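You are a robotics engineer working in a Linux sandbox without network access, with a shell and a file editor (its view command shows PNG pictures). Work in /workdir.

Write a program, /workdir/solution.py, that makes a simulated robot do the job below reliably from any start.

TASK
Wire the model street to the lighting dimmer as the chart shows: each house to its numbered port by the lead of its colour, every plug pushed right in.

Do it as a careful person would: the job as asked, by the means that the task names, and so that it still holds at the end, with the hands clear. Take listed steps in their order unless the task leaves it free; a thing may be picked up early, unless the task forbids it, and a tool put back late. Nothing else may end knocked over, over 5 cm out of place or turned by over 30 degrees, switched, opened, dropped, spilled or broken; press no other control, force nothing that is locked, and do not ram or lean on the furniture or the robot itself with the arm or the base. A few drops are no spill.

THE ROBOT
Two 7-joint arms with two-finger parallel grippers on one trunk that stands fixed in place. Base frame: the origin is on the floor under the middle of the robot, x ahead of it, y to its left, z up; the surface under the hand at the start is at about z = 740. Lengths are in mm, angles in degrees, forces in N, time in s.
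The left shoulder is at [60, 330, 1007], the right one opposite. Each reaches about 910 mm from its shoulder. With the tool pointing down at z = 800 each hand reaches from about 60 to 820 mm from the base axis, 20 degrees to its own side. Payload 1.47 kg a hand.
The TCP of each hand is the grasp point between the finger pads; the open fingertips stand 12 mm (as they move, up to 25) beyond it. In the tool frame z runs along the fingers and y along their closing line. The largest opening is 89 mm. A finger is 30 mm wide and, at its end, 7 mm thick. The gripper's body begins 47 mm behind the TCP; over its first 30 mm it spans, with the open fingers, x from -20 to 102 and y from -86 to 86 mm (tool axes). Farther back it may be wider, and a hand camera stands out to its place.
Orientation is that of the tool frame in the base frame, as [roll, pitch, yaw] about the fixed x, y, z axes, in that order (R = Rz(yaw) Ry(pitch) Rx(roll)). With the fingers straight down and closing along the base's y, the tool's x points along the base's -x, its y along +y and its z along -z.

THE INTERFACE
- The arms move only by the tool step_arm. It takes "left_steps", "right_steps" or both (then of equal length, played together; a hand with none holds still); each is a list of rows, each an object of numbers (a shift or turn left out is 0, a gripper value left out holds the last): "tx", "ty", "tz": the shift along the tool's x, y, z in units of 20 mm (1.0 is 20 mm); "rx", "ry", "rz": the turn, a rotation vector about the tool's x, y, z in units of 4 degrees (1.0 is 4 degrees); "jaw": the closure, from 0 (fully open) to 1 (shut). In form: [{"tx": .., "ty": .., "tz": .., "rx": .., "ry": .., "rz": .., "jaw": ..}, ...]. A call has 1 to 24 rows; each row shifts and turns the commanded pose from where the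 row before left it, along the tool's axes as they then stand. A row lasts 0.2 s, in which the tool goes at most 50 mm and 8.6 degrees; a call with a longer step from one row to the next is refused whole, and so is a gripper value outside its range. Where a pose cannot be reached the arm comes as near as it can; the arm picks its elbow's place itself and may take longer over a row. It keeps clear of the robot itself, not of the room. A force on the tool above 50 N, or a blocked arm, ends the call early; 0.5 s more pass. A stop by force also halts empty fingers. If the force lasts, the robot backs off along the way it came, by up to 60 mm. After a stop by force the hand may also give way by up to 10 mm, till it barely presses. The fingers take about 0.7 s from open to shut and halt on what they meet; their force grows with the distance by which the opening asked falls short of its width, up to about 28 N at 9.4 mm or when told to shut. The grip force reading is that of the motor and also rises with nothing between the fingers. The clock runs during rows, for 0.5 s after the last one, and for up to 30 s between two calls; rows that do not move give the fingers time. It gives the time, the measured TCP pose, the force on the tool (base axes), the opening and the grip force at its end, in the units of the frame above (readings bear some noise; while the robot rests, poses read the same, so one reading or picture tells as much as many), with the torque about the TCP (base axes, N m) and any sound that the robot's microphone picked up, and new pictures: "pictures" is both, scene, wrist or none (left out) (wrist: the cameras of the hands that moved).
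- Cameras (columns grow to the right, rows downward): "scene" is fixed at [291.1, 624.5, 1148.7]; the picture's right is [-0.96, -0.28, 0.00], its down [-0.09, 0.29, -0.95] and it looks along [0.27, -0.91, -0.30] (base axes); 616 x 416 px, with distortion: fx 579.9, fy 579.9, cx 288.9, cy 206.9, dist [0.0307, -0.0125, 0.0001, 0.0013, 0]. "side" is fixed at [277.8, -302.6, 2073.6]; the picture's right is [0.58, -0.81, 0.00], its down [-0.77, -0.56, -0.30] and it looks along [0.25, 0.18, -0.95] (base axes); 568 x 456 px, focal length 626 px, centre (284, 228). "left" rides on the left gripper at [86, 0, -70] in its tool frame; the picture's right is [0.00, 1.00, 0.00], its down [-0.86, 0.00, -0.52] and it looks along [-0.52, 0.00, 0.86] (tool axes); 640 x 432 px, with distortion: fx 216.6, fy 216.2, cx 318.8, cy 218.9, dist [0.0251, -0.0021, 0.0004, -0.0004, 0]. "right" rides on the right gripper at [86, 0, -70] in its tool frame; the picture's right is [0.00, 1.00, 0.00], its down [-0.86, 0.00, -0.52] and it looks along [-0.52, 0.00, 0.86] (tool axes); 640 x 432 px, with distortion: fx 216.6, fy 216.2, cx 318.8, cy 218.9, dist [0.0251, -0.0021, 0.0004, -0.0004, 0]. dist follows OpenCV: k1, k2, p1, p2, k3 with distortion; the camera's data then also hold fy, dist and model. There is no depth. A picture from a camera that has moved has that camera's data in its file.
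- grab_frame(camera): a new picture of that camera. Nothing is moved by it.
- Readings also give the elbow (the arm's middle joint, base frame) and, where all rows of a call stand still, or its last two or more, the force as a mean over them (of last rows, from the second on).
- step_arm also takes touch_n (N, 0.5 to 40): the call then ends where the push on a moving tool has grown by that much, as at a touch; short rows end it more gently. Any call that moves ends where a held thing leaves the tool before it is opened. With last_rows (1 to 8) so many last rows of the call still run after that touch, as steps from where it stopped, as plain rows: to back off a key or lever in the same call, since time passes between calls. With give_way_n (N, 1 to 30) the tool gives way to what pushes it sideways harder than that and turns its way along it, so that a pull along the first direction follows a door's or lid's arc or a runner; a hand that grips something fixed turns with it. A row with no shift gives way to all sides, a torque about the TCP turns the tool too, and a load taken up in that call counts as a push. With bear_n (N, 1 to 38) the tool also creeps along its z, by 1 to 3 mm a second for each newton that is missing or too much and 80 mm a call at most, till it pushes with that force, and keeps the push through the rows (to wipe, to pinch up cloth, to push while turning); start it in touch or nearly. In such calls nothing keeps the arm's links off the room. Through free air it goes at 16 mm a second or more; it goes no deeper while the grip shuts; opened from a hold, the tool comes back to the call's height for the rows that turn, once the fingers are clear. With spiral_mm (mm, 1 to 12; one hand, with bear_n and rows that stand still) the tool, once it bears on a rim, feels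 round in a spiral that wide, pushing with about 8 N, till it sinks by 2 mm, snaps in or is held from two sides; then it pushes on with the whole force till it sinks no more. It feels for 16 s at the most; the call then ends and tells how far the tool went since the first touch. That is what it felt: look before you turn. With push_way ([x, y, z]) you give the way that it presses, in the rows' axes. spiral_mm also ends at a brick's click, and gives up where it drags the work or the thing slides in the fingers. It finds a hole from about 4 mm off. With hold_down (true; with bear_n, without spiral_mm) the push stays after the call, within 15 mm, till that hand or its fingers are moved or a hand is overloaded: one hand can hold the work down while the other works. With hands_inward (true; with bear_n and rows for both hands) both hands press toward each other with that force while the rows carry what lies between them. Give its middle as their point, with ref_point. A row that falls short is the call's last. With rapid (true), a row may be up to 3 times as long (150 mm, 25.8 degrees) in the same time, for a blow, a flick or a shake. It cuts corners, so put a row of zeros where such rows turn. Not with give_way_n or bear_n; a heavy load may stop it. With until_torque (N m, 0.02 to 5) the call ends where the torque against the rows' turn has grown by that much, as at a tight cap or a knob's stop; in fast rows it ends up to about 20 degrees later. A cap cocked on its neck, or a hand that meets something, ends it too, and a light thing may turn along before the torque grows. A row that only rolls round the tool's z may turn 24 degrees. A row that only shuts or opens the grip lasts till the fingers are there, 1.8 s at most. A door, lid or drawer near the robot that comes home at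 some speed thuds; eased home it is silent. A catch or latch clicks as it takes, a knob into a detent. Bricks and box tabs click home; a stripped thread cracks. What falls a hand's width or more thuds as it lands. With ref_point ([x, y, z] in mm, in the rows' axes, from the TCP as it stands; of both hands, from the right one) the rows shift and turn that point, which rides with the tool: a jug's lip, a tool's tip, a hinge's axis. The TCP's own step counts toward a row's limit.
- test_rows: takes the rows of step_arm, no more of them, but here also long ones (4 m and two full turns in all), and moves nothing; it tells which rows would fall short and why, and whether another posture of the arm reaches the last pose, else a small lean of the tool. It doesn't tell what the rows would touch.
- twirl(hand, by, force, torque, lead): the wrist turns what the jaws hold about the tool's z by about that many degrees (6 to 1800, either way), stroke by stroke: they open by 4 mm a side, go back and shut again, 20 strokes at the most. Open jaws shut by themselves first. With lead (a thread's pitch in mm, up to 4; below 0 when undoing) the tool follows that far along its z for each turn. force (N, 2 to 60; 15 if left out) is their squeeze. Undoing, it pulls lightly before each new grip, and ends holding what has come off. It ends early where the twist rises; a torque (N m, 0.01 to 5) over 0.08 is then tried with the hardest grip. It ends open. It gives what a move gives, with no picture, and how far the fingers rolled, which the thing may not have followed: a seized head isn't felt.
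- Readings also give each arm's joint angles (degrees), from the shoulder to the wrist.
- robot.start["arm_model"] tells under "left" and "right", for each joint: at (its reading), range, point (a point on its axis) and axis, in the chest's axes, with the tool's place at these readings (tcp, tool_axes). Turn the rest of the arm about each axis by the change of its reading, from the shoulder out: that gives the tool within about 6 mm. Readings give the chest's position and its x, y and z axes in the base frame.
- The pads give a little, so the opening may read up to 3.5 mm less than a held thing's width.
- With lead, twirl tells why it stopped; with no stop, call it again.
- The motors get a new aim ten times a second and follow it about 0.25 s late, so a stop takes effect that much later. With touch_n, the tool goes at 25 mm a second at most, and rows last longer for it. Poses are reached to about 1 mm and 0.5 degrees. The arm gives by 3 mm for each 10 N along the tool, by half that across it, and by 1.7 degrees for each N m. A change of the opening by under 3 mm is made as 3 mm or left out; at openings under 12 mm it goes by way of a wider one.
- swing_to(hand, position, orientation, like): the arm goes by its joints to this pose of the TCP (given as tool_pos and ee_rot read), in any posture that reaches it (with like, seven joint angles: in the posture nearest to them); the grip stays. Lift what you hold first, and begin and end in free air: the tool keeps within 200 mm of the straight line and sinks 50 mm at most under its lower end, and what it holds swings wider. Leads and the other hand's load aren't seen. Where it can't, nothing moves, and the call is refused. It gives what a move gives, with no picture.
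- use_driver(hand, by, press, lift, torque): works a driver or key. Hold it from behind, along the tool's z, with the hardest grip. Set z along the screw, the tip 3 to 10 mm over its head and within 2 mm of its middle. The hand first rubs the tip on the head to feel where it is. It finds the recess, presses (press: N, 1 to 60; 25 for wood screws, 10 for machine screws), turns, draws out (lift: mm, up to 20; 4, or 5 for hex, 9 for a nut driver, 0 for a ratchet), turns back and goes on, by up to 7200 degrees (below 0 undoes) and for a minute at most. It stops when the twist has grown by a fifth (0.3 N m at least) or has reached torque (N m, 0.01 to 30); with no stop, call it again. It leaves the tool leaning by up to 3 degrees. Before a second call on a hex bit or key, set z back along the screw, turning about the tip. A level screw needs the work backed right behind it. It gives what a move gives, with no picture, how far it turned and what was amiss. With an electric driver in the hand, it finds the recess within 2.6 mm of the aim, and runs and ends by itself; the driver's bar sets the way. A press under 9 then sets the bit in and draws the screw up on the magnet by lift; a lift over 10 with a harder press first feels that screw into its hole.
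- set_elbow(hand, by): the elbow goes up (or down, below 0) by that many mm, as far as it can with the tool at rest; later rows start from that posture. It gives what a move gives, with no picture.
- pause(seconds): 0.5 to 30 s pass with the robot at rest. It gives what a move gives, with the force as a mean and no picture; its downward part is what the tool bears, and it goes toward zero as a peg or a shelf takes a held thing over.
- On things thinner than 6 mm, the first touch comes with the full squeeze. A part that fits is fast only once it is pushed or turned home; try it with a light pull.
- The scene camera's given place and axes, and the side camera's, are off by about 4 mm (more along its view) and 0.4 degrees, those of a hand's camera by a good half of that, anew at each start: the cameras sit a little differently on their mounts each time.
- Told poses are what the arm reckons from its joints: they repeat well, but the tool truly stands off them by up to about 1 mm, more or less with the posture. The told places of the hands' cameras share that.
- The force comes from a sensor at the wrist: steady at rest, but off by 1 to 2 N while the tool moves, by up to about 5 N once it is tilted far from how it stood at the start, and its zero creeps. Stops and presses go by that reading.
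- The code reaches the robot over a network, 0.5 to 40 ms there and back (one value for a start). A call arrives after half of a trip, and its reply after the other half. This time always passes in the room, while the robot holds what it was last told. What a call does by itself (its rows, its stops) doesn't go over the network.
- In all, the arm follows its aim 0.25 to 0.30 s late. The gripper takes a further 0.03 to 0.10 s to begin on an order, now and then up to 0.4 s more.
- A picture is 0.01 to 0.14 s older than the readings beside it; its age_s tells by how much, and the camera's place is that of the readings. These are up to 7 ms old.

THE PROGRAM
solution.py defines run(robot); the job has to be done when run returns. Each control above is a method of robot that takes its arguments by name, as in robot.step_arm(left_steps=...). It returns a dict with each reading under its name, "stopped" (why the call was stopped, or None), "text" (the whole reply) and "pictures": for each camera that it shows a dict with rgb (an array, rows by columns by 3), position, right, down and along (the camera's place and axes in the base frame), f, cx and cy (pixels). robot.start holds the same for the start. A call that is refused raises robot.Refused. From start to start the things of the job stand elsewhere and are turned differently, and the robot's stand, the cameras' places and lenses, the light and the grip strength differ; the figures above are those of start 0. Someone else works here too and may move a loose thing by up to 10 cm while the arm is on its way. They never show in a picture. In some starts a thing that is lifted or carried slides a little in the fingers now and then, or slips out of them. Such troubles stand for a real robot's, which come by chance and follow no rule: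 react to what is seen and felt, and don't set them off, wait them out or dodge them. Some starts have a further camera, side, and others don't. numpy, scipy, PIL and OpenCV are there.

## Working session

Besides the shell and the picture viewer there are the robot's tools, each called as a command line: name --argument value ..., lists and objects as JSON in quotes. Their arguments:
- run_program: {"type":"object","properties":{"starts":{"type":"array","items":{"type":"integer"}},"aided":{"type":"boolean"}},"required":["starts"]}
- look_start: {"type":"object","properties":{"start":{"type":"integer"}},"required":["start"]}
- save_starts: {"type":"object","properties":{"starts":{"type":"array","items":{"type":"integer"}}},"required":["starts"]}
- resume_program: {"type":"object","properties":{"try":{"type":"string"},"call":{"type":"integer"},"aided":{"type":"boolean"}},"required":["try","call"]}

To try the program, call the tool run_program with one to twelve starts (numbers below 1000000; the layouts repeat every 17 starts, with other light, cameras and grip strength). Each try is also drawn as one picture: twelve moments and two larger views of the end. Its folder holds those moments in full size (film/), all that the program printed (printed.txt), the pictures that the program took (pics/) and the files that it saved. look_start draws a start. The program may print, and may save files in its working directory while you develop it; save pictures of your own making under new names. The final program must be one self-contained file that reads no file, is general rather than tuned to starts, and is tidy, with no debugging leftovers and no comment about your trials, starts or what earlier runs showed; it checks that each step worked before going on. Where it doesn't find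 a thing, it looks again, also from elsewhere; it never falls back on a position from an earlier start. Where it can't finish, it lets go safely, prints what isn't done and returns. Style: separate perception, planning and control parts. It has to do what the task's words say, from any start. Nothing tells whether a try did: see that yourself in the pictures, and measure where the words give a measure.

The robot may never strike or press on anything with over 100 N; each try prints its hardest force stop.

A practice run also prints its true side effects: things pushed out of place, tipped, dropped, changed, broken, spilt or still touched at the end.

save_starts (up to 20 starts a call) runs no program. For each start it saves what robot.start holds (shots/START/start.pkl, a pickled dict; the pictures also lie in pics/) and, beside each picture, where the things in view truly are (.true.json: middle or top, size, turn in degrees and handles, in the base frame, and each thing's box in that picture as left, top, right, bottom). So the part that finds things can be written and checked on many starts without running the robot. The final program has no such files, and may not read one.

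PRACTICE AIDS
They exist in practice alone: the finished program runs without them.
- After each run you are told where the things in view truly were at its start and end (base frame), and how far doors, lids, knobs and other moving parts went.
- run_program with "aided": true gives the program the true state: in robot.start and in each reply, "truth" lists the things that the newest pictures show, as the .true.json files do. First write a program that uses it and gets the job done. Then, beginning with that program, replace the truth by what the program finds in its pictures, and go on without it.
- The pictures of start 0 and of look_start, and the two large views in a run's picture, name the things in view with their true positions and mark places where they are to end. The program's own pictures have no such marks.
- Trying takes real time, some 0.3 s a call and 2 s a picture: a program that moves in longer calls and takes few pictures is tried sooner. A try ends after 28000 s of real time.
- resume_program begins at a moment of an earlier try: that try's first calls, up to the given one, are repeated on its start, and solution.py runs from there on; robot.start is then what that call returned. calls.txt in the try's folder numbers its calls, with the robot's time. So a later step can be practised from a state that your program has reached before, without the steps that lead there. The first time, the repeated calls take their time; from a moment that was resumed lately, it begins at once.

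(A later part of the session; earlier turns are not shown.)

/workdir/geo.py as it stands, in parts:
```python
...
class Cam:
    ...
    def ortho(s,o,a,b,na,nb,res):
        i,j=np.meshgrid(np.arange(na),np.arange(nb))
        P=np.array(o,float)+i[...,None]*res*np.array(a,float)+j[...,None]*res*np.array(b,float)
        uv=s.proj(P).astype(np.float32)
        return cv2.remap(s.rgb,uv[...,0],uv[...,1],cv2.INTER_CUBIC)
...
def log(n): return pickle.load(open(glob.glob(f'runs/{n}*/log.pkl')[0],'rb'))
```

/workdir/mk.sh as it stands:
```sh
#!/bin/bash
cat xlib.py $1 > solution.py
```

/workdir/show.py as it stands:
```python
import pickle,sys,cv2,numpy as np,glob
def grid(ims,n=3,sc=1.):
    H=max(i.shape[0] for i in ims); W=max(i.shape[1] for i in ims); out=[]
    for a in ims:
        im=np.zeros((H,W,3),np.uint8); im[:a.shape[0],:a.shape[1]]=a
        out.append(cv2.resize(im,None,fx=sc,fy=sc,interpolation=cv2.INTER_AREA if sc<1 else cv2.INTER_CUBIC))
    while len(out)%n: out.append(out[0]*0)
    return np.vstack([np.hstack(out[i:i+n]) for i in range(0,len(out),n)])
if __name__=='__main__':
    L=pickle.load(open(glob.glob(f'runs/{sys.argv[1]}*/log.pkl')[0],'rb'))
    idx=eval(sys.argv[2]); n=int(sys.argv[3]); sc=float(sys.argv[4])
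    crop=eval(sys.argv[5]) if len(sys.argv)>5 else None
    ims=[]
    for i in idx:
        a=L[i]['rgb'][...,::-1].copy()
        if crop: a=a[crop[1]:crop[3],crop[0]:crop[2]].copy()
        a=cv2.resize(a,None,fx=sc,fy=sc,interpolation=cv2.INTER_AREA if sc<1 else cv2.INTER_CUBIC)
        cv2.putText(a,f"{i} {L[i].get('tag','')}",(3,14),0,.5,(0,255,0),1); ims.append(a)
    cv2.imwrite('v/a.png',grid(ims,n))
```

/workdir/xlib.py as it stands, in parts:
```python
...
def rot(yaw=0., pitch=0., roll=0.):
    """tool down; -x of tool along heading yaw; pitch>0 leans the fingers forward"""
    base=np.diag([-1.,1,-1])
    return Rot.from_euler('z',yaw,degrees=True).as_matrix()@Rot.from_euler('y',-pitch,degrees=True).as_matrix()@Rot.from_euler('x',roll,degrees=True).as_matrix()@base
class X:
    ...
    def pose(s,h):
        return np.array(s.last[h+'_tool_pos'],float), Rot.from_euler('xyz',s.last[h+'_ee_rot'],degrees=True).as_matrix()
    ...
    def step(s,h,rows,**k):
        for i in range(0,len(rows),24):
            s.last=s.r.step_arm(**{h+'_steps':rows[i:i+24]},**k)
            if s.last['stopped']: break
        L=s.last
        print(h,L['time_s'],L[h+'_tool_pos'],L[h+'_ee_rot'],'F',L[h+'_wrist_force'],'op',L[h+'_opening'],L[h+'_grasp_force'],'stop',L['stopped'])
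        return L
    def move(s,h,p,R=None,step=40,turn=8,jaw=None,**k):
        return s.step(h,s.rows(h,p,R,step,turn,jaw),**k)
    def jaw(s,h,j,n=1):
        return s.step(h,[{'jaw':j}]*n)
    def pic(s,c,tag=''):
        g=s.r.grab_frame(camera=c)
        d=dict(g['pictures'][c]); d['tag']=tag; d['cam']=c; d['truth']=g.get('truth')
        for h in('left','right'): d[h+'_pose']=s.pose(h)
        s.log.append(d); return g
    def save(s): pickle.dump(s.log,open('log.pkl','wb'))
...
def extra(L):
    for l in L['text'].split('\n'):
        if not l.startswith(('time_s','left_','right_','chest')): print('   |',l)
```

View /workdir/v/a.png

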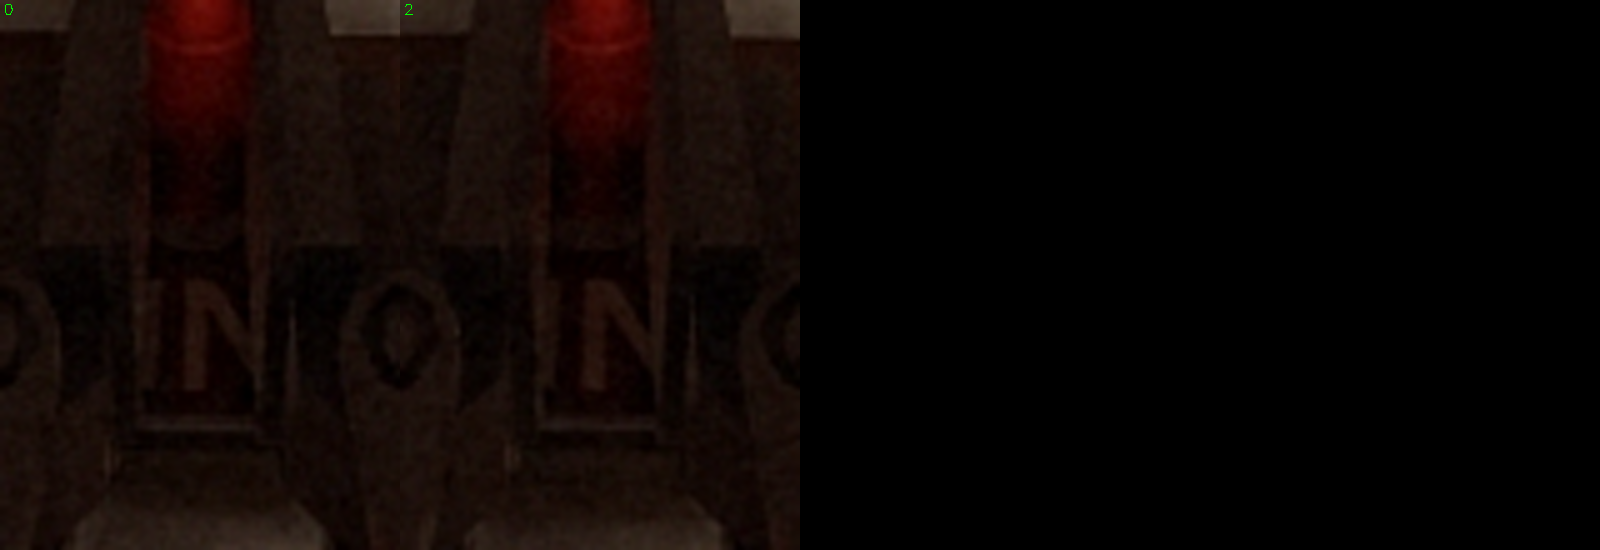

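```bash
cd /workdir; cat > e5.py <<'E'
def run(robot):
    x=X(robot); h='right'
    x.move(h,[590,66,830],rot(0),step=20)
    x.move(h,[590,-114,830],rot(0),step=20)
    x.move(h,[630,-114,794],rot(0),step=20)
    x.move(h,[630,-114,794],rot(0),step=20); x.pic(h); x.tr('side','red')
    def probe(dy,dz):
        p,_=x.pose(h)
        x.step(h,[{'ty':dy/20,'tz':-dz/20},{}])
        L=x.step(h,[{'tx':-.075}]*14,touch_n=3); print('PROBE',dy,dz,L['right_tool_pos'],L['right_wrist_force'])
        L=x.step(h,[{}]*2); print('   REST',L['right_tool_pos'],L['right_wrist_force'])
        x.move(h,[630,-114,794],rot(0),step=20)
    for dz in (-5,-3,-2,-1,0,1,2,3,5): probe(0,dz)
    for dy in (-3,-2,-1,1,2,3): probe(dy,0)
    x.save()
E
./mk.sh e5.py
```

```text
(no output)
```

resume_program --try "003_start0" --call 21 --aided true

```text
start 0: the program ran to its end; ended at 96 s after 66 calls; force stops 0; side effects: red lead a is still touched; picture: runs/006_start0/film.png
truly, at the start (base frame, mm): red lead middle [512.0, 50.0, 742.0]; red jack plug middle [488.0, -77.0, 746.0], turned 159.0 degrees; red jack plug middle [446.0, -60.0, 746.0], turned 159.0 degrees; yellow lead middle [581.0, -378.0, 743.0]; yellow jack plug middle [605.0, -251.0, 746.0], turned -21.0 degrees; yellow jack plug middle [648.0, -268.0, 746.0], turned -21.0 degrees; green lead middle [608.0, -46.0, 742.0]; green jack plug middle [635.0, -173.0, 746.0], turned -178.0 degrees; green jack plug middle [590.0, -174.0, 746.0], turned -178.0 degrees; blue lead middle [546.0, -273.0, 742.0]; blue jack plug middle [482.0, -161.0, 746.0], turned 20.0 degrees; blue jack plug middle [525.0, -146.0, 746.0], turned 20.0 degrees; flat card box inner wall middle [573.0, 194.0, 741.0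], turned to 0.0 degrees (shut 90.0, open 0.0); flat card box left front ear middle [467.0, 248.0, 741.0], turned to -0.0 degrees (shut 90.0, open 0.0); flat card box wall top middle [573.0, 221.0, 741.0], turned to -0.0 degrees (shut 90.0, open 0.0); flat card box front wall middle [573.0, 249.0, 741.0], turned to -0.0 degrees (shut 90.0, open 0.0)
truly, at the end (base frame, mm): red lead middle [543.0, -4.0, 749.0]; red jack plug middle [636.0, -114.0, 774.0], turned -90.0 degrees; red jack plug middle [445.0, -57.0, 746.0], turned 173.0 degrees; yellow lead middle [581.0, -378.0, 743.0]; yellow jack plug middle [605.0, -251.0, 746.0], turned -21.0 degrees; yellow jack plug middle [648.0, -268.0, 746.0], turned -21.0 degrees; green lead middle [608.0, -46.0, 742.0]; green jack plug middle [635.0, -173.0, 746.0], turned -178.0 degrees; green jack plug middle [590.0, -174.0, 746.0], turned -178.0 degrees; blue lead middle [546.0, -273.0, 742.0]; blue jack plug middle [482.0, -161.0, 746.0], turned 20.0 degrees; blue jack plug middle [525.0, -146.0, 746.0], turned 20.0 degrees; wiring chart middle [904.0, -117.0, 873.0], turned -80.0 degrees; flat card box left side middle [467.0, 350.0, 741.0], turned to -0.0 degrees (shut 90.0, open 0.0); flat card box left front ear middle [467.0, 248.0, 741.0], turned to -0.0 degrees (shut 90.0, open 0.0); flat card box inner wall middle [573.0, 194.0, 741.0], turned to 0.0 degrees (shut 90.0, open 0.0)
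truly, parts that move: flat card box inner wall turns from 90 (shut) to 0 (open) degrees: 0 at the start, 0 to 0 on the way, 0 at the end; flat card box left front ear turns from 90 (shut) to 0 (open) degrees: -0 at the start, -0 to -0 on the way, -0 at the end; flat card box wall top turns from 90 (shut) to 0 (open) degrees: -0 at the start, -0 to -0 on the way, 0 at the end; flat card box front wall turns from 90 (shut) to 0 (open) degrees: -0 at the start, -0 to -0 on the way, -0 at the end; flat card box right front ear turns from 90 (shut) to 0 (open) degrees: -0 at the start, -0 to -0 on the way, -0 at the end; flat card box left side turns from 90 (shut) to 0 (open) degrees: -0 at the start, -0 to -0 on the way, -0 at the end
639.0, -114.5, 793.6] [179.6, 0.1, -179.8] F [-0.4, 0.4, -0.3] op 12.4 27.9 stop stopped in row 8 (right hand): the force on the tool changed by as much as was asked; the commanded pose now lies on the row's line, as far along as the tool got
PROBE -1 0 [639.0, -114.5, 793.6] [-0.4, 0.4, -0.3]
right 81.7 [639.1, -114.5, 793.7] [179.6, 0.1, -179.8] F [-0.6, 0.0, -0.2] op 12.4 27.8 stop None
   REST [639.1, -114.5, 793.7] [-0.6, 0.0, -0.2]
right 82.4 [630.5, -115.0, 793.6] [-179.8, -0.2, -179.8] F [-0.2, 0.1, -0.1] op 12.4 28.2 stop None
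right 83.3 [629.7, -113.1, 793.4] [-179.8, -0.2, -179.8] F [-0.2, 0.0, -0.2] op 12.4 28.2 stop None
right 85.5 [639.4, -114.0, 794.0] [-179.8, -0.2, -179.8] F [0.0, -0.5, -0.3] op 12.4 27.7 stop stopped in row 8 (right hand): the force on the tool changed by as much as was asked; the commanded pose now lies on the row's line, as far along as the tool got
PROBE 1 0 [639.4, -114.0, 794.0] [0.0, -0.5, -0.3]
right 86.4 [639.2, -114.0, 794.0] [-179.8, -0.2, -179.9] F [-0.4, -0.9, -0.2] op 12.4 28.3 stop None
   REST [639.2, -114.0, 794.0] [-0.4, -0.9, -0.2]
right 87.1 [630.1, -112.8, 794.0] [-179.9, 0.2, 179.9] F [0.3, -0.2, 0.0] op 12.4 28.3 stop None
right 88.0 [630.3, -111.0, 793.4] [-179.9, 0.1, 179.9] F [-0.2, -0.2, -0.3] op 12.4 28.2 stop None
right 90.0 [637.5, -111.8, 793.6] [-179.9, -0.1, 179.9] F [-0.3, -0.1, -0.1] op 12.4 27.7 stop stopped in row 7 (right hand): the force on the tool changed by as much as was asked; the commanded pose now lies on the row's line, as far along as the tool got
PROBE 2 0 [637.5, -111.8, 793.6] [-0.3, -0.1, -0.1]
right 91.0 [637.4, -111.6, 793.5] [-179.9, -0.1, 179.9] F [-0.3, -0.1, -0.4] op 12.4 28.2 stop None
   REST [637.4, -111.6, 793.5] [-0.3, -0.1, -0.4]
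right 91.7 [630.3, -113.8, 794.8] [180.0, 0.4, -180.0] F [-0.2, 0.2, -0.1] op 12.4 28.1 stop None
right 92.6 [630.3, -110.3, 794.4] [180.0, 0.3, 179.9] F [-0.2, 0.0, -0.2] op 12.4 27.7 stop None
right 94.5 [637.3, -110.4, 794.9] [180.0, 0.3, 179.9] F [-0.7, 0.1, -0.1] op 12.4 27.8 stop stopped in row 7 (right hand): the force on the tool changed by as much as was asked; the commanded pose now lies on the row's line, as far along as the tool got
PROBE 3 0 [637.3, -110.4, 794.9] [-0.7, 0.1, -0.1]
right 95.4 [637.3, -110.4, 794.9] [180.0, 0.3, 179.9] F [-0.4, 0.2, -0.1] op 12.4 28.1 stop None
   REST [637.3, -110.4, 794.9] [-0.4, 0.2, -0.1]
right 96.1 [630.0, -113.4, 794.2] [-179.9, -0.1, 180.0] F [-0.2, 0.0, 0.3] op 12.4 27.8 stop None
```

```bash
cd /workdir; grep -E "PROBE|REST| T " runs/006*/printed.txt
```

```text
   T red jack plug [635.0, -114.0, 773.0] -90.0 90 [767.0, 780.0]
   T red jack plug [445.0, -57.0, 746.0] 173.0 90 [739.0, 753.0]
PROBE 0 -5 [637.2, -113.5, 788.3] [-0.4, 0.3, -0.2]
   REST [637.2, -113.5, 788.2] [-0.3, 0.2, -0.1]
PROBE 0 -3 [637.3, -114.2, 791.2] [-0.4, 0.2, 0.0]
   REST [637.3, -114.2, 791.2] [-0.2, 0.2, 0.0]
PROBE 0 -2 [637.4, -114.0, 792.2] [-0.1, 0.2, 0.0]
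   REST [637.3, -114.1, 791.9] [-0.1, 0.0, -0.1]
PROBE 0 -1 [638.7, -114.0, 793.6] [-0.2, 0.3, 0.2]
   REST [638.5, -114.0, 793.4] [-0.2, 0.2, -0.1]
PROBE 0 0 [640.6, -113.6, 793.8] [0.9, 0.4, -0.7]
   REST [640.6, -113.6, 793.8] [1.1, 0.4, -0.3]
PROBE 0 1 [640.2, -114.0, 793.6] [0.6, 0.6, -1.1]
   REST [640.1, -114.0, 793.7] [0.2, 0.5, -2.0]
PROBE 0 2 [637.2, -114.3, 797.2] [-0.5, 0.0, 0.0]
   REST [637.2, -114.3, 797.3] [-0.2, 0.0, -0.1]
PROBE 0 3 [637.4, -114.2, 796.4] [-1.4, -0.1, -0.2]
   REST [637.4, -114.2, 796.4] [-1.6, -0.2, -0.7]
PROBE 0 5 [637.1, -114.5, 799.0] [-0.5, 0.0, 0.0]
   REST [637.1, -114.5, 799.0] [-0.4, 0.1, -0.1]
PROBE -3 0 [637.4, -115.6, 794.0] [-0.6, 0.7, 0.0]
   REST [637.2, -116.1, 793.9] [-1.6, 1.2, 0.1]
PROBE -2 0 [637.3, -116.4, 793.9] [-0.8, 0.0, -0.2]
   REST [637.3, -116.7, 794.9] [-0.5, -0.1, -0.1]
PROBE -1 0 [639.0, -114.5, 793.6] [-0.4, 0.4, -0.3]
   REST [639.1, -114.5, 793.7] [-0.6, 0.0, -0.2]
PROBE 1 0 [639.4, -114.0, 794.0] [0.0, -0.5, -0.3]
   REST [639.2, -114.0, 794.0] [-0.4, -0.9, -0.2]
PROBE 2 0 [637.5, -111.8, 793.6] [-0.3, -0.1, -0.1]
   REST [637.4, -111.6, 793.5] [-0.3, -0.1, -0.4]
PROBE 3 0 [637.3, -110.4, 794.9] [-0.7, 0.1, -0.1]
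   REST [637.3, -110.4, 794.9] [-0.4, 0.2, -0.1]
```

```bash
cd /workdir; cat runs/006*/calls.txt | sed -n '20,28p'; cat > e6.py <<'E'
def run(robot):
    x=X(robot); h='right'
    x.move(h,[590,66,830],rot(0),step=20)
    x.move(h,[590,-114,830],rot(0),step=20)
    x.move(h,[632,-114,793.7],rot(0),step=20)
    x.pic(h)
    x.step(h,[{'tx':-.2}])
    for i in range(24):
        L=x.step(h,[{'tx':-.06},{}]); print('PUSH',i,L['right_tool_pos'],L['right_ee_rot'],L['right_wrist_force'],[l for l in L['text'].split('\n') if not l.startswith(('time_s','left_','right_','chest','right joints'))])
        if L['right_wrist_force'][0]<-36: break
    x.pic(h); x.tr('side','red')
    x.step(h,[{'tx':.25},{}])
    x.step(h,[{'tx':.05},{}])
    x.jaw(h,.72);x.pic(h); x.tr('side','red')
    x.step(h,[{'tz':-1}]*2);x.pic(h)
    x.step(h,[{'tx':1}]*2);x.pic(h); x.tr('side','red')
    x.save()
E
./mk.sh e6.py
```

```text
20 18.5 s grab_frame
21 19.8 s step_arm
22 21.6 s step_arm
23 24.3 s step_arm
24 26.2 s step_arm
25 26.9 s step_arm
26 26.9 s grab_frame
27 26.9 s grab_frame
28 27.8 s step_arm
```

resume_program --try "003_start0" --call 21 --aided true

```text
start 0: the program ran to its end; ended at 54 s after 41 calls; force stops 0; side effects: none; picture: runs/007_start0/film.png
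truly, at the start (base frame, mm): red lead middle [512.0, 50.0, 742.0]; red jack plug middle [488.0, -77.0, 746.0], turned 159.0 degrees; red jack plug middle [446.0, -60.0, 746.0], turned 159.0 degrees; yellow lead middle [581.0, -378.0, 743.0]; yellow jack plug middle [605.0, -251.0, 746.0], turned -21.0 degrees; yellow jack plug middle [648.0, -268.0, 746.0], turned -21.0 degrees; green lead middle [608.0, -46.0, 742.0]; green jack plug middle [635.0, -173.0, 746.0], turned -178.0 degrees; green jack plug middle [590.0, -174.0, 746.0], turned -178.0 degrees; blue lead middle [546.0, -273.0, 742.0]; blue jack plug middle [482.0, -161.0, 746.0], turned 20.0 degrees; blue jack plug middle [525.0, -146.0, 746.0], turned 20.0 degrees; flat card box inner wall middle [573.0, 194.0, 741.0], turned to 0.0 degrees (shut 90.0, open 0.0); flat card box left front ear middle [467.0, 248.0, 741.0], turned to -0.0 degrees (shut 90.0, open 0.0); flat card box wall top middle [573.0, 221.0, 741.0], turned to -0.0 degrees (shut 90.0, open 0.0); flat card box front wall middle [573.0, 249.0, 741.0], turned to -0.0 degrees (shut 90.0, open 0.0)
truly, at the end (base frame, mm): red lead middle [550.0, -5.0, 749.0]; red jack plug middle [657.0, -114.0, 774.0], turned -90.0 degrees; red jack plug middle [445.0, -57.0, 746.0], turned 173.0 degrees; yellow lead middle [581.0, -378.0, 743.0]; yellow jack plug middle [605.0, -251.0, 746.0], turned -21.0 degrees; yellow jack plug middle [648.0, -268.0, 746.0], turned -21.0 degrees; green lead middle [608.0, -46.0, 742.0]; green jack plug middle [635.0, -173.0, 746.0], turned -178.0 degrees; green jack plug middle [590.0, -174.0, 746.0], turned -178.0 degrees; blue lead middle [546.0, -273.0, 742.0]; blue jack plug middle [482.0, -161.0,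 746.0], turned 20.0 degrees; blue jack plug middle [525.0, -146.0, 746.0], turned 20.0 degrees; wiring chart middle [904.0, -117.0, 873.0], turned -80.0 degrees; flat card box left side middle [467.0, 350.0, 741.0], turned to -0.0 degrees (shut 90.0, open 0.0); flat card box left front ear middle [467.0, 248.0, 741.0], turned to -0.0 degrees (shut 90.0, open 0.0); flat card box inner wall middle [573.0, 194.0, 741.0], turned to 0.0 degrees (shut 90.0, open 0.0)
truly, parts that move: flat card box inner wall turns from 90 (shut) to 0 (open) degrees: 0 at the start, 0 to 0 on the way, 0 at the end; flat card box left front ear turns from 90 (shut) to 0 (open) degrees: -0 at the start, -0 to -0 on the way, -0 at the end; flat card box wall top turns from 90 (shut) to 0 (open) degrees: -0 at the start, -0 to -0 on the way, 0 at the end; flat card box front wall turns from 90 (shut) to 0 (open) degrees: -0 at the start, -0 to -0 on the way, -0 at the end; flat card box right front ear turns from 90 (shut) to 0 (open) degrees: -0 at the start, -0 to -0 on the way, -0 at the end; flat card box left side turns from 90 (shut) to 0 (open) degrees: -0 at the start, -0 to -0 on the way, -0 at the end
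 6.5] []
right 41.4 [647.6, -113.9, 794.3] [-179.8, -0.9, 180.0] F [-19.6, -2.7, 7.6] op 12.4 28.1 stop None
PUSH 15 [647.6, -113.9, 794.3] [-179.8, -0.9, 180.0] [-19.6, -2.7, 7.6] []
right 42.3 [649.7, -113.9, 794.1] [-179.9, -0.8, 180.0] F [-16.1, -1.9, 6.0] op 12.4 27.8 stop None
PUSH 16 [649.7, -113.9, 794.1] [-179.9, -0.8, 180.0] [-16.1, -1.9, 6.0] []
right 43.2 [650.8, -113.8, 794.0] [-179.9, -0.8, 180.0] F [-16.0, -1.8, 6.3] op 12.4 27.7 stop None
PUSH 17 [650.8, -113.8, 794.0] [-179.9, -0.8, 180.0] [-16.0, -1.8, 6.3] ['heard: snap']
right 44.1 [651.6, -113.7, 794.2] [-179.8, -0.8, -179.9] F [-18.9, -2.6, 7.4] op 12.4 27.9 stop None
PUSH 18 [651.6, -113.7, 794.2] [-179.8, -0.8, -179.9] [-18.9, -2.6, 7.4] []
right 45.0 [651.6, -113.6, 794.2] [-179.8, -0.9, 180.0] F [-21.4, -3.1, 8.2] op 12.4 27.7 stop None
PUSH 19 [651.6, -113.6, 794.2] [-179.8, -0.9, 180.0] [-21.4, -3.1, 8.2] []
right 45.9 [651.7, -113.6, 794.1] [-179.7, -1.1, -179.9] F [-23.5, -4.0, 9.0] op 12.4 28.3 stop None
PUSH 20 [651.7, -113.6, 794.1] [-179.7, -1.1, -179.9] [-23.5, -4.0, 9.0] []
right 46.8 [651.9, -113.6, 794.0] [-179.6, -1.3, -179.8] F [-25.9, -3.9, 9.7] op 12.4 27.2 stop None
PUSH 21 [651.9, -113.6, 794.0] [-179.6, -1.3, -179.8] [-25.9, -3.9, 9.7] []
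right 47.7 [652.1, -113.6, 793.9] [-179.6, -1.5, -179.8] F [-27.6, -4.7, 10.6] op 12.4 28.3 stop None
PUSH 22 [652.1, -113.6, 793.9] [-179.6, -1.5, -179.8] [-27.6, -4.7, 10.6] []
right 48.6 [652.3, -113.6, 793.6] [-179.6, -1.7, -179.9] F [-30.1, -5.6, 11.8] op 12.4 27.9 stop None
PUSH 23 [652.3, -113.6, 793.6] [-179.6, -1.7, -179.9] [-30.1, -5.6, 11.8] []
   T red jack plug [657.0, -114.0, 774.0] -90.0 90 [767.0, 781.0]
   T red jack plug [445.0, -57.0, 746.0] 173.0 90 [739.0, 753.0]
right 49.6 [652.2, -113.7, 793.5] [-179.8, -1.4, -179.9] F [-20.3, -3.0, 7.9] op 12.4 27.3 stop None
right 50.5 [652.1, -113.7, 793.4] [-179.8, -1.2, -179.8] F [-18.0, -2.0, 6.9] op 12.4 28.0 stop None
right 51.8 [652.2, -113.8, 793.4] [-179.9, -1.3, -179.8] F [0.0, 0.1, 0.1] op 24.8 0.0 stop None
   T red jack plug [657.0, -114.0, 774.0] -90.0 90 [767.0, 781.0]
   T red jack plug [445.0, -57.0, 746.0] 173.0 90 [739.0, 753.0]
right 52.8 [653.8, -113.9, 827.9] [-180.0, -1.3, -179.9] F [-1.0, -0.4, -2.8] op 24.8 0.0 stop None
right 53.7 [618.8, -115.1, 833.9] [-179.9, 0.0, -179.8] F [0.1, 0.5, -0.3] op 24.8 0.1 stop None
   T red jack plug [657.0, -114.0, 774.0] -90.0 90 [767.0, 781.0]
   T red jack plug [445.0, -57.0, 746.0] 173.0 90 [739.0, 753.0]
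```

```bash
cd /workdir; grep -E "PUSH| T " runs/007*/printed.txt | head -16;  python3 show.py 007 "[1,3,5,6]" 4 3 "(240,180,400,380)"
```

```text
PUSH 0 [637.0, -114.0, 794.0] [-180.0, 0.0, 179.9] [0.0, 0.0, 0.0] []
PUSH 1 [638.3, -114.9, 794.1] [179.9, 0.0, 179.9] [0.1, 0.1, -0.2] []
PUSH 2 [639.0, -114.0, 793.9] [179.9, 0.0, -180.0] [-0.3, 1.2, -0.2] []
PUSH 3 [639.9, -114.0, 794.0] [179.9, -0.1, -180.0] [-2.0, 1.9, 0.0] []
PUSH 4 [640.8, -114.1, 794.1] [179.9, -0.2, 180.0] [-3.7, 1.1, 1.2] []
PUSH 5 [641.3, -114.1, 794.1] [-180.0, -0.2, 180.0] [-4.9, 0.9, 1.9] []
PUSH 6 [641.8, -113.9, 793.8] [-180.0, -0.3, 179.9] [-6.4, 0.1, 2.7] []
PUSH 7 [643.7, -113.8, 793.9] [-180.0, -0.2, 180.0] [-4.8, 0.6, 2.0] []
PUSH 8 [644.6, -113.8, 793.9] [-180.0, -0.2, 180.0] [-6.2, 0.2, 2.3] []
PUSH 9 [644.9, -113.8, 793.9] [-180.0, -0.3, 179.9] [-7.9, -0.6, 2.9] []
PUSH 10 [645.5, -113.8, 794.0] [180.0, -0.4, -180.0] [-10.2, -0.4, 4.0] []
PUSH 11 [646.0, -113.8, 794.0] [-179.9, -0.6, -180.0] [-12.2, -1.1, 4.8] []
PUSH 12 [646.0, -113.8, 794.1] [-179.9, -0.6, -180.0] [-12.8, -1.2, 4.9] []
PUSH 13 [646.2, -113.8, 794.3] [-179.8, -0.7, -180.0] [-15.0, -2.0, 5.9] []
PUSH 14 [647.1, -113.8, 794.0] [-179.8, -0.8, 180.0] [-17.0, -1.9, 6.5] []
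PUSH 15 [647.6, -113.9, 794.3] [-179.8, -0.9, 180.0] [-19.6, -2.7, 7.6] []
```

View /workdir/v/a.png

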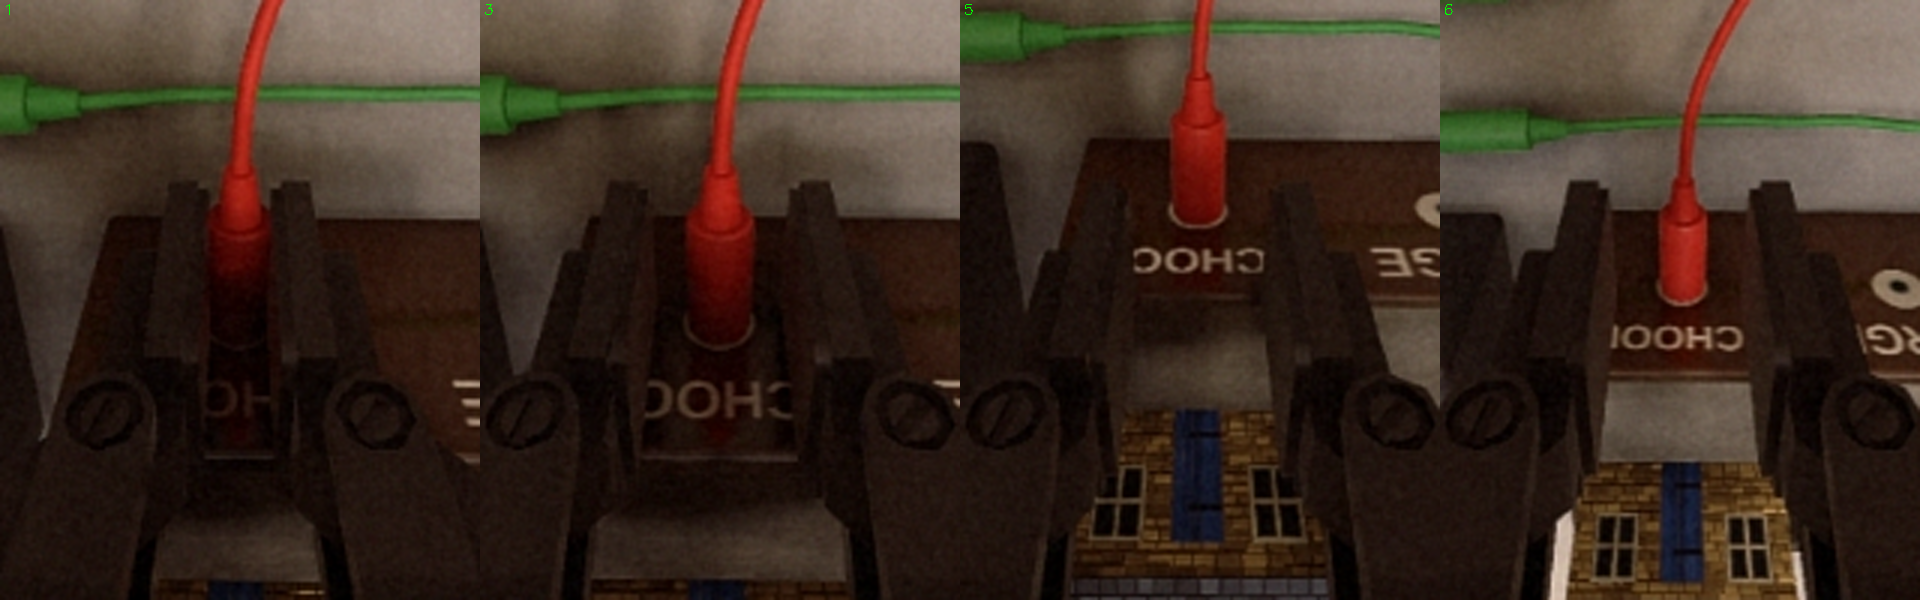

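```bash
cd /workdir; cat > e7.py <<'E'
def run(robot):
    x=X(robot); h='left'
    x.move(h,[400,250,980],rot(106.5),jaw=.72); x.pic('scene')
    x.jaw(h,1.); x.pic('scene')
    x.move(h,[400,250,980],rot(16.5),jaw=.72); x.pic('scene')
    x.move(h,[400,400,1030],rot(0),jaw=0)
    h='right'
    x.swing(h,[640,-10,960],rot(-90,0),[30,25,0,115,0,60,-60]); x.pic(h)
    x.move(h,[640,-250,960],rot(-90,0)); x.pic(h)
    x.move(h,[640,-150,1000],rot(-0,-20)); x.pic(h)
    x.move(h,[560,-30,860],rot(0,25)); x.pic(h)
    x.move(h,[620,-130,920],rot(0,50)); x.pic(h); print(x.last['text'])
    x.save()
E
./mk.sh e7.py
```

```text
(no output)
```

run_program --starts '[0]'

```text
start 0: the program ran to its end; ended at 23 s after 17 calls; force stops 0; side effects: none; picture: runs/008_start0/film.png
truly, at the start (base frame, mm): red lead middle [512.0, 50.0, 742.0]; red jack plug middle [488.0, -77.0, 746.0], turned 159.0 degrees; red jack plug middle [446.0, -60.0, 746.0], turned 159.0 degrees; yellow lead middle [581.0, -378.0, 743.0]; yellow jack plug middle [605.0, -251.0, 746.0], turned -21.0 degrees; yellow jack plug middle [648.0, -268.0, 746.0], turned -21.0 degrees; green lead middle [608.0, -46.0, 742.0]; green jack plug middle [635.0, -173.0, 746.0], turned -178.0 degrees; green jack plug middle [590.0, -174.0, 746.0], turned -178.0 degrees; blue lead middle [546.0, -273.0, 742.0]; blue jack plug middle [482.0, -161.0, 746.0], turned 20.0 degrees; blue jack plug middle [525.0, -146.0, 746.0], turned 20.0 degrees; flat card box inner wall middle [573.0, 194.0, 741.0], turned to 0.0 degrees (shut 90.0, open 0.0); flat card box left front ear middle [467.0, 248.0, 741.0], turned to -0.0 degrees (shut 90.0, open 0.0); flat card box wall top middle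 [573.0, 221.0, 741.0], turned to -0.0 degrees (shut 90.0, open 0.0); flat card box front wall middle [573.0, 249.0, 741.0], turned to -0.0 degrees (shut 90.0, open 0.0)
truly, at the end (base frame, mm): red lead middle [512.0, 50.0, 742.0]; red jack plug middle [488.0, -77.0, 746.0], turned 159.0 degrees; red jack plug middle [446.0, -60.0, 746.0], turned 159.0 degrees; yellow lead middle [581.0, -378.0, 743.0]; yellow jack plug middle [605.0, -251.0, 746.0], turned -21.0 degrees; yellow jack plug middle [648.0, -268.0, 746.0], turned -21.0 degrees; green lead middle [608.0, -46.0, 742.0]; green jack plug middle [635.0, -173.0, 746.0], turned -178.0 degrees; green jack plug middle [590.0, -174.0, 746.0], turned -178.0 degrees; blue lead middle [546.0, -273.0, 742.0]; blue jack plug middle [482.0, -161.0, 746.0], turned 20.0 degrees; blue jack plug middle [525.0, -146.0, 746.0], turned 20.0 degrees; wiring chart middle [904.0, -117.0, 873.0], turned -80.0 degrees; flat card box left side middle [467.0, 350.0, 741.0], turned to -0.0 degrees (shut 90.0, open 0.0); flat card box left back ear middle [467.0, 451.0, 741.0], turned to 0.0 degrees (shut 90.0, open 0.0); flat card box left front ear middle [467.0, 248.0, 741.0], turned to -0.0 degrees (shut 90.0, open 0.0)
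truly, parts that move: flat card box inner wall turns from 90 (shut) to 0 (open) degrees: 0 at the start, 0 to 0 on the way, 0 at the end; flat card box left front ear turns from 90 (shut) to 0 (open) degrees: -0 at the start, -0 to -0 on the way, -0 at the end; flat card box wall top turns from 90 (shut) to 0 (open) degrees: -0 at the start, -0 to -0 on the way, -0 at the end; flat card box front wall turns from 90 (shut) to 0 (open) degrees: -0 at the start, -0 to -0 on the way, -0 at the end; flat card box left side turns from 90 (shut) to 0 (open) degrees: -0 at the start, -0 to -0 on the way, -0 at the end; flat card box left back ear turns from 90 (shut) to 0 (open) degrees: 0 at the start, 0 to 0 on the way, 0 at the end; flat card box left lid wing turns from 90 (shut) to 0 (open) degrees: 0 at the start, 0 to 0 on the way, 0 at the end
left 3.4 [399.5, 250.2, 979.7] [179.8, -0.1, -73.3] F [-0.1, -0.1, -0.3] op 24.8 0.1 stop None
left 4.3 [400.1, 249.7, 980.0] [179.9, -0.1, -73.3] F [0.1, 0.0, -0.1] op 0.0 22.2 stop None
left 7.2 [400.3, 250.5, 979.9] [179.9, -0.1, -164.0] F [0.1, -0.1, -0.4] op 24.8 0.0 stop None
left 8.5 [399.3, 398.8, 1030.3] [-179.8, 0.2, -179.8] F [-0.3, -0.5, -0.2] op 88.7 0.0 stop None
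swing 13.5 [640.2, -10.1, 959.8] [-179.8, -0.1, 89.9] [27.7, 42.4, 2.0, 57.3, -1.2, 80.4, -60.5] None
right 15.2 [640.0, -249.6, 961.0] [-180.0, -0.2, 90.3] F [0.0, 0.9, 0.1] op 88.7 0.1 stop None
right 18.1 [638.9, -162.4, 993.5] [-177.8, -17.7, 168.5] F [0.5, 0.3, -0.1] op 88.7 0.0 stop None
right 20.9 [561.1, -31.1, 861.3] [179.9, 25.1, 179.8] F [-0.6, -1.0, 0.3] op 88.7 0.1 stop None
right 23.0 [619.3, -128.0, 918.7] [-180.0, 49.7, -179.9] F [-1.6, -2.4, 0.7] op 88.7 0.1 stop None
time_s: 23.0
left_tool_pos: [399.0, 399.5, 1030.2]
left_ee_rot: [-180.0, 0.2, -179.7]
left_wrist_force: [-0.1, -0.1, -0.4]
left_torque: [0.02, -0.01, -0.01]
left_opening: 88.7
left_grasp_force: 0.1
left_joint angles: [28.7, -31.7, -32.1, 130.9, -16.6, 77.2, -175.2]
left_elbow: [-29.1, 409.9, 1280.0]
right_tool_pos: [619.3, -128.0, 918.7]
right_ee_rot: [-180.0, 49.7, -179.9]
right_wrist_force: [-1.6, -2.4, 0.7]
right_torque: [0.21, -0.06, 0.27]
right_opening: 88.7
right_grasp_force: 0.1
right_joint angles: [33.9, 12.3, -16.4, 122.1, -98.3, 11.3, -67.2]
right_elbow: [161.0, -280.1, 1282.8]
right joints allow a turn about the tool's z of: [240.0, -110.0]
chest position: [-0.0, 0.0, 1006.9]
chest axes: [[1.0, 0.0, 0.0], [0.0, 1.0, 0.0], [0.0, 0.0, 1.0]]
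```

```bash
cd /workdir; cat > t.py <<'E'
from geo import *
L=log('008'); C=[Cam(d) for d in L]
ims=[]
for i in range(3):
    p,R=L[i]['left_pose']; a=R[:,1] if i<2 else R[:,0]
    im=C[i].ortho(p-110*a-200*R[:,2],a,R[:,2],550,600,.4)[...,::-1].copy()
    im=(255*(im/255.)**.6).astype(np.uint8)
    for k in range(-100,101,20):
        cv2.line(im,(int((k+110)/.4),0),(int((k+110)/.4),600),(0,255,0) if k else (0,0,255),1); cv2.putText(im,str(k),(int((k+110)/.4),595),0,.4,(255,0,0))
    for k in range(-180,41,20):
        cv2.line(im,(0,int((k+200)/.4)),(550,int((k+200)/.4)),(0,255,0) if k else (0,0,255),1); cv2.putText(im,str(k),(0,int((k+200)/.4)),0,.4,(255,0,0))
    ims.append(im)
from show import grid
b=grid([L[i]['rgb'][...,::-1] for i in (3,6,7)],3,550/640)
cv2.imwrite('v/a.png',np.vstack([np.hstack(ims),b]))
E
python3 t.py
```

```text
(no output)
```

View /workdir/v/a.png

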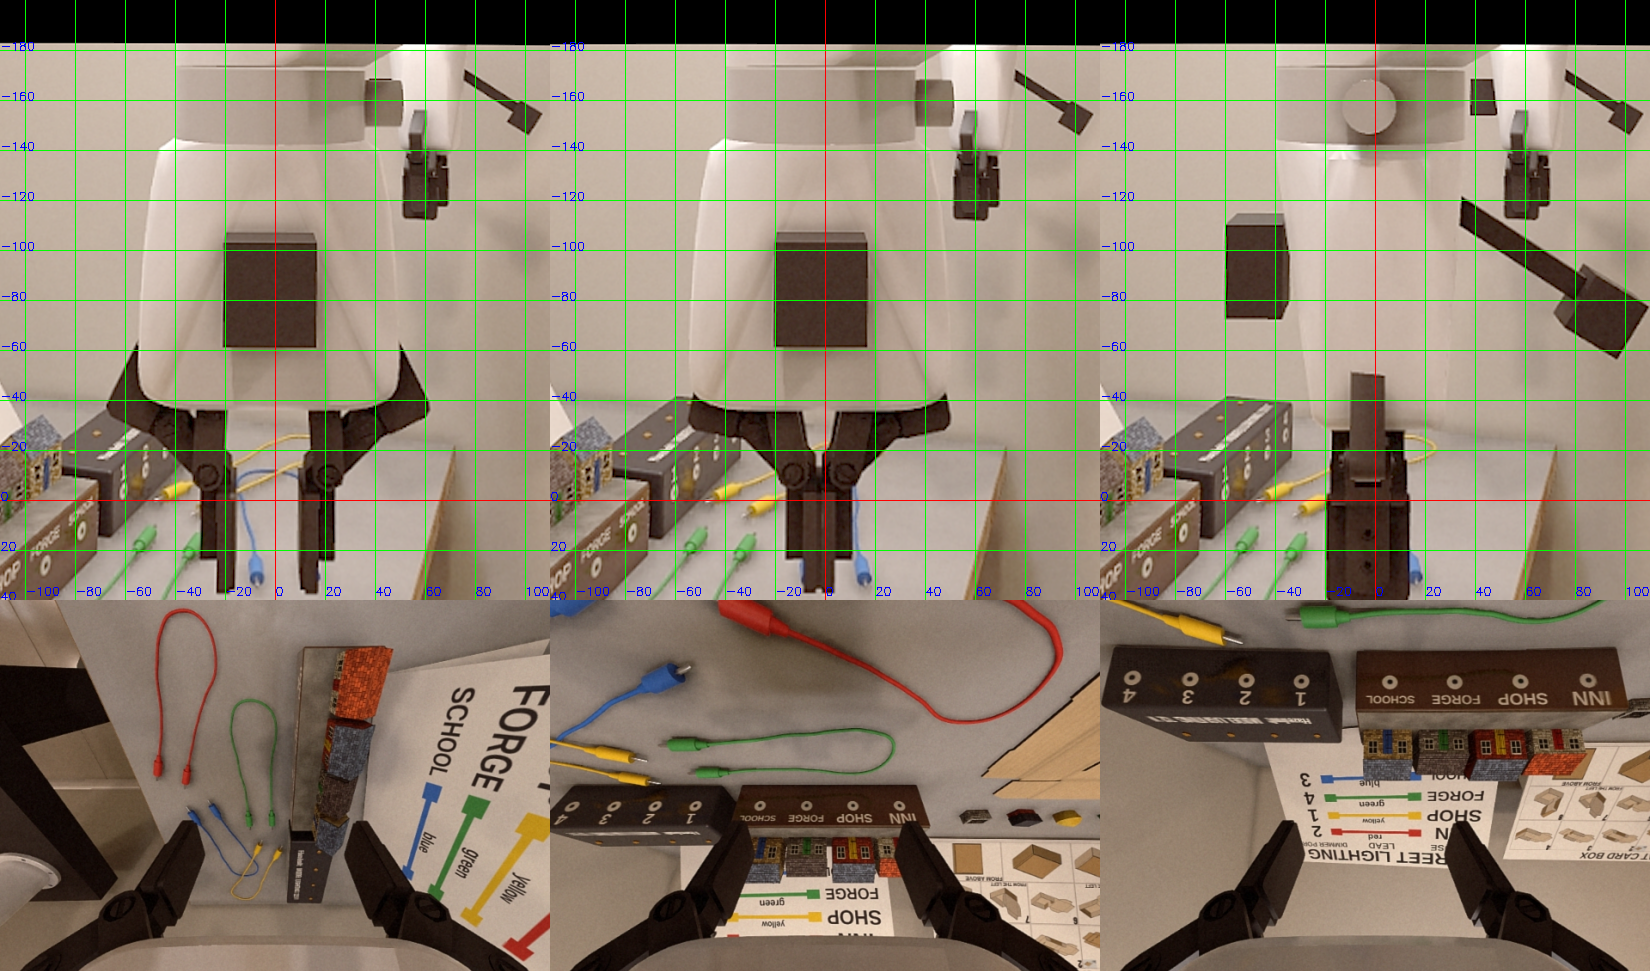

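```bash
cd /workdir; cat > e8.py <<'E'
def mv(x,p,hd0,hd1,roll0,roll1,step=25,**k):
    h='right'; p0,R0=x.pose(h); p=np.array(p,float)
    n=max(1,math.ceil(np.linalg.norm(p-p0)/step),math.ceil(abs(hd1-hd0)/8),math.ceil(abs(roll1-roll0)/3))
    rows=[]; R=R0
    for i in range(1,n+1):
        R1=rot(hd0+(hd1-hd0)*i/n,0,roll0+(roll1-roll0)*i/n)
        t=R.T@(p-p0)/n/20; w=np.degrees(Rot.from_matrix(R.T@R1).as_rotvec())/4
        if np.linalg.norm(w)>2.14: w*=2.14/np.linalg.norm(w); R1=R@Rot.from_rotvec(np.radians(w*4)).as_matrix()
        rows.append({k:float(v) for k,v in zip(('tx','ty','tz','rx','ry','rz'),np.r_[t,w])}); R=R1
    L=x.step(h,rows+[{}],**k); extra(L); print(L['right_joint angles'])
def job(x,c,hd,roll,sy,like,col,r1):
    h='right'; R=rot(hd,0,roll); d=(6-13*abs(math.sin(math.radians(roll))))/math.cos(math.radians(roll))-(1 if roll==0 else 0)
    g=np.array(c)-R@[-7,0,25-d]; z=R[:,2]
    x.swing(h,g-130*z,R,like); x.move(h,g-50*z,R,jaw=.76); x.move(h,g-10*z,R); x.pic(h)
    x.move(h,g+2*z,R,step=2,touch_n=3); print('target',g,d)
    x.move(h,g,R,jaw=1.); x.pic(h); x.tr('side',col)
    x.move(h,g-70*z,R,step=20); x.pic(h)
    R1=rot(0,0,r1); s=np.array([668-25,sy,774])-R1@[-7,0,25-d]
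    mv(x,s+[-60,0,40],hd,0,roll,r1); x.pic(h); x.tr('side',col); x.pic('scene')
    x.move(h,s+[-6,0,0],R1,step=20); x.pic(h)
    L=x.step(h,[{}]*3,bear_n=32,spiral_mm=3,push_way=[-1,0,0]); extra(L); print({k:v for k,v in L.items() if not k.startswith(('left','right','text','truth','chest'))})
    x.pic(h); x.tr('side',col)
    x.jaw(h,.72)
    x.step(h,[{'tx':.2,'tz':-.5}]+[{'tx':.2,'tz':-1.5}]*4); x.tr('side',col);x.pic('scene')
def run(robot):
    x=X(robot)
    x.move('left',[400,400,1030],rot())
    job(x,[635,-173,746],-88,20,-54,[30,25,0,115,0,60,-60],'green',0)
    job(x,[605,-251,746],-291,-5,6,[10,25,0,115,0,60,120],'yellow',15)
    x.save()
E
./mk.sh e8.py
```

```text
(no output)
```

run_program --starts '[0]' --aided true

```text
start 0: the program ran to its end; ended at 54 s after 48 calls; force stops 0; side effects: none; picture: runs/009_start0/film.png
truly, at the start (base frame, mm): red lead middle [512.0, 50.0, 742.0]; red jack plug middle [488.0, -77.0, 746.0], turned 159.0 degrees; red jack plug middle [446.0, -60.0, 746.0], turned 159.0 degrees; yellow lead middle [581.0, -378.0, 743.0]; yellow jack plug middle [605.0, -251.0, 746.0], turned -21.0 degrees; yellow jack plug middle [648.0, -268.0, 746.0], turned -21.0 degrees; green lead middle [608.0, -46.0, 742.0]; green jack plug middle [635.0, -173.0, 746.0], turned -178.0 degrees; green jack plug middle [590.0, -174.0, 746.0], turned -178.0 degrees; blue lead middle [546.0, -273.0, 742.0]; blue jack plug middle [482.0, -161.0, 746.0], turned 20.0 degrees; blue jack plug middle [525.0, -146.0, 746.0], turned 20.0 degrees; flat card box inner wall middle [573.0, 194.0, 741.0], turned to 0.0 degrees (shut 90.0, open 0.0); flat card box left front ear middle [467.0, 248.0, 741.0], turned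 to -0.0 degrees (shut 90.0, open 0.0); flat card box wall top middle [573.0, 221.0, 741.0], turned to -0.0 degrees (shut 90.0, open 0.0); flat card box front wall middle [573.0, 249.0, 741.0], turned to -0.0 degrees (shut 90.0, open 0.0)
truly, at the end (base frame, mm): red lead middle [512.0, 50.0, 742.0]; red jack plug middle [488.0, -77.0, 746.0], turned 159.0 degrees; red jack plug middle [446.0, -60.0, 746.0], turned 159.0 degrees; yellow lead middle [568.0, -114.0, 757.0]; yellow jack plug middle [657.0, 6.0, 774.0], turned -90.0 degrees; yellow jack plug middle [643.0, -255.0, 746.0], turned -100.0 degrees; green lead middle [586.0, -20.0, 746.0]; green jack plug middle [657.0, -54.0, 774.0], turned -90.0 degrees; green jack plug middle [589.0, -167.0, 746.0], turned -179.0 degrees; blue lead middle [546.0, -273.0, 742.0]; blue jack plug middle [482.0, -161.0, 746.0], turned 20.0 degrees; blue jack plug middle [525.0, -146.0, 746.0], turned 20.0 degrees; wiring chart middle [904.0, -117.0, 873.0], turned -80.0 degrees; flat card box inner wall middle [573.0, 194.0, 741.0], turned to 0.0 degrees (shut 90.0, open 0.0); flat card box left side middle [467.0, 350.0, 741.0], turned to -0.0 degrees (shut 90.0, open 0.0); flat card box left back ear middle [467.0, 451.0, 741.0], turned to 0.0 degrees (shut 90.0, open 0.0)
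truly, parts that move: flat card box inner wall turns from 90 (shut) to 0 (open) degrees: 0 at the start, 0 to 0 on the way, 0 at the end; flat card box left front ear turns from 90 (shut) to 0 (open) degrees: -0 at the start, -0 to -0 on the way, -0 at the end; flat card box wall top turns from 90 (shut) to 0 (open) degrees: -0 at the start, -0 to -0 on the way, -0 at the end; flat card box front wall turns from 90 (shut) to 0 (open) degrees: -0 at the start, -0 to -0 on the way, -0 at the end; flat card box left side turns from 90 (shut) to 0 (open) degrees: -0 at the start, -0 to -0 on the way, -0 at the end; flat card box left back ear turns from 90 (shut) to 0 (open) degrees: 0 at the start, 0 to 0 on the way, 0 at the end; flat card box left lid wing turns from 90 (shut) to 0 (open) degrees: 0 at the start, 0 to 0 on the way, 0 at the end; flat card box right front ear turns from 90 (shut) to 0 (open) degrees: -0 at the start, -0 to -0 on the way, -0 at the end
74.9, -0.3, -111.0] F [-0.4, 0.4, 0.0] op 21.7 0.1 stop None
right 34.7 [601.0, -256.8, 766.3] [-175.2, 0.1, -111.0] F [0.0, -0.3, 0.4] op 21.7 0.1 stop stopped in row 6 (right hand): the force on the tool changed by as much as was asked; the commanded pose now lies on the row's line, as far along as the tool got
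target [ 600.85477534 -256.90681229  766.03789211] 4.885566399423072
right 35.4 [600.9, -256.8, 766.2] [-175.2, 0.1, -111.0] F [0.2, -0.2, 0.2] op 12.4 28.0 stop None
   T yellow jack plug [605.0, -251.0, 746.0] -21.0 90 [739.0, 753.0]
   T yellow jack plug [648.0, -268.0, 746.0] -21.0 90 [740.0, 752.0]
right 36.8 [594.4, -254.5, 835.8] [-174.7, -0.1, -111.1] F [0.0, -0.2, -0.2] op 12.4 28.1 stop None
right 45.4 [577.1, 0.4, 833.5] [164.7, -0.2, 179.6] F [0.1, 0.0, 0.5] op 12.4 28.1 stop None
   | right joints allow a turn about the tool's z of: [340.0, -60.0]
[-20.8, 54.0, 63.8, 97.3, -43.5, 51.9, -125.6]
   T yellow jack plug [585.0, 5.0, 814.0] -91.0 90 [807.0, 821.0]
   T yellow jack plug [643.0, -255.0, 746.0] -90.0 90 [739.0, 753.0]
right 46.7 [629.8, 0.4, 793.8] [165.2, 0.2, -179.9] F [-0.1, 0.5, 0.9] op 12.4 28.4 stop None
right 51.3 [651.7, 1.6, 793.8] [166.2, -4.3, -179.3] F [-2.1, -0.6, 0.9] op 12.1 28.3 stop stopped in row 3 (right hand): it sank and bears again, or is held from two sides; the commanded pose is now the measured one
   | right joints allow a turn about the tool's z of: [340.0, -40.0]
   | the right tool went since the first touch: [7.9, 0.3, 0.5]
   | heard: snap
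   | stopped in row 3 (right hand): it sank and bears again, or is held from two sides; the commanded pose is now the measured one
{'stopped': 'stopped in row 3 (right hand): it sank and bears again, or is held from two sides; the commanded pose is now the measured one', 'time_s': 51.3, 'the right tool went since the first touch': [7.9, 0.3, 0.5], 'heard': 'snap', 'stopped in row 3 (right hand)': 'it sank and bears again, or is held from two sides; the commanded pose is now the measured one', 'pictures': {}}
   T yellow jack plug [657.0, 6.0, 774.0] -90.0 89 [767.0, 781.0]
   T yellow jack plug [643.0, -255.0, 746.0] -100.0 90 [739.0, 753.0]
right 52.2 [651.3, 2.0, 794.3] [166.2, -4.3, -179.2] F [-1.6, 1.3, 1.5] op 24.8 0.1 stop None
right 53.8 [641.8, -29.6, 920.8] [166.2, -4.3, -179.2] F [0.4, 1.8, 0.4] op 24.8 0.0 stop None
   T yellow jack plug [657.0, 6.0, 774.0] -90.0 89 [767.0, 781.0]
   T yellow jack plug [643.0, -255.0, 746.0] -100.0 90 [739.0, 753.0]
```

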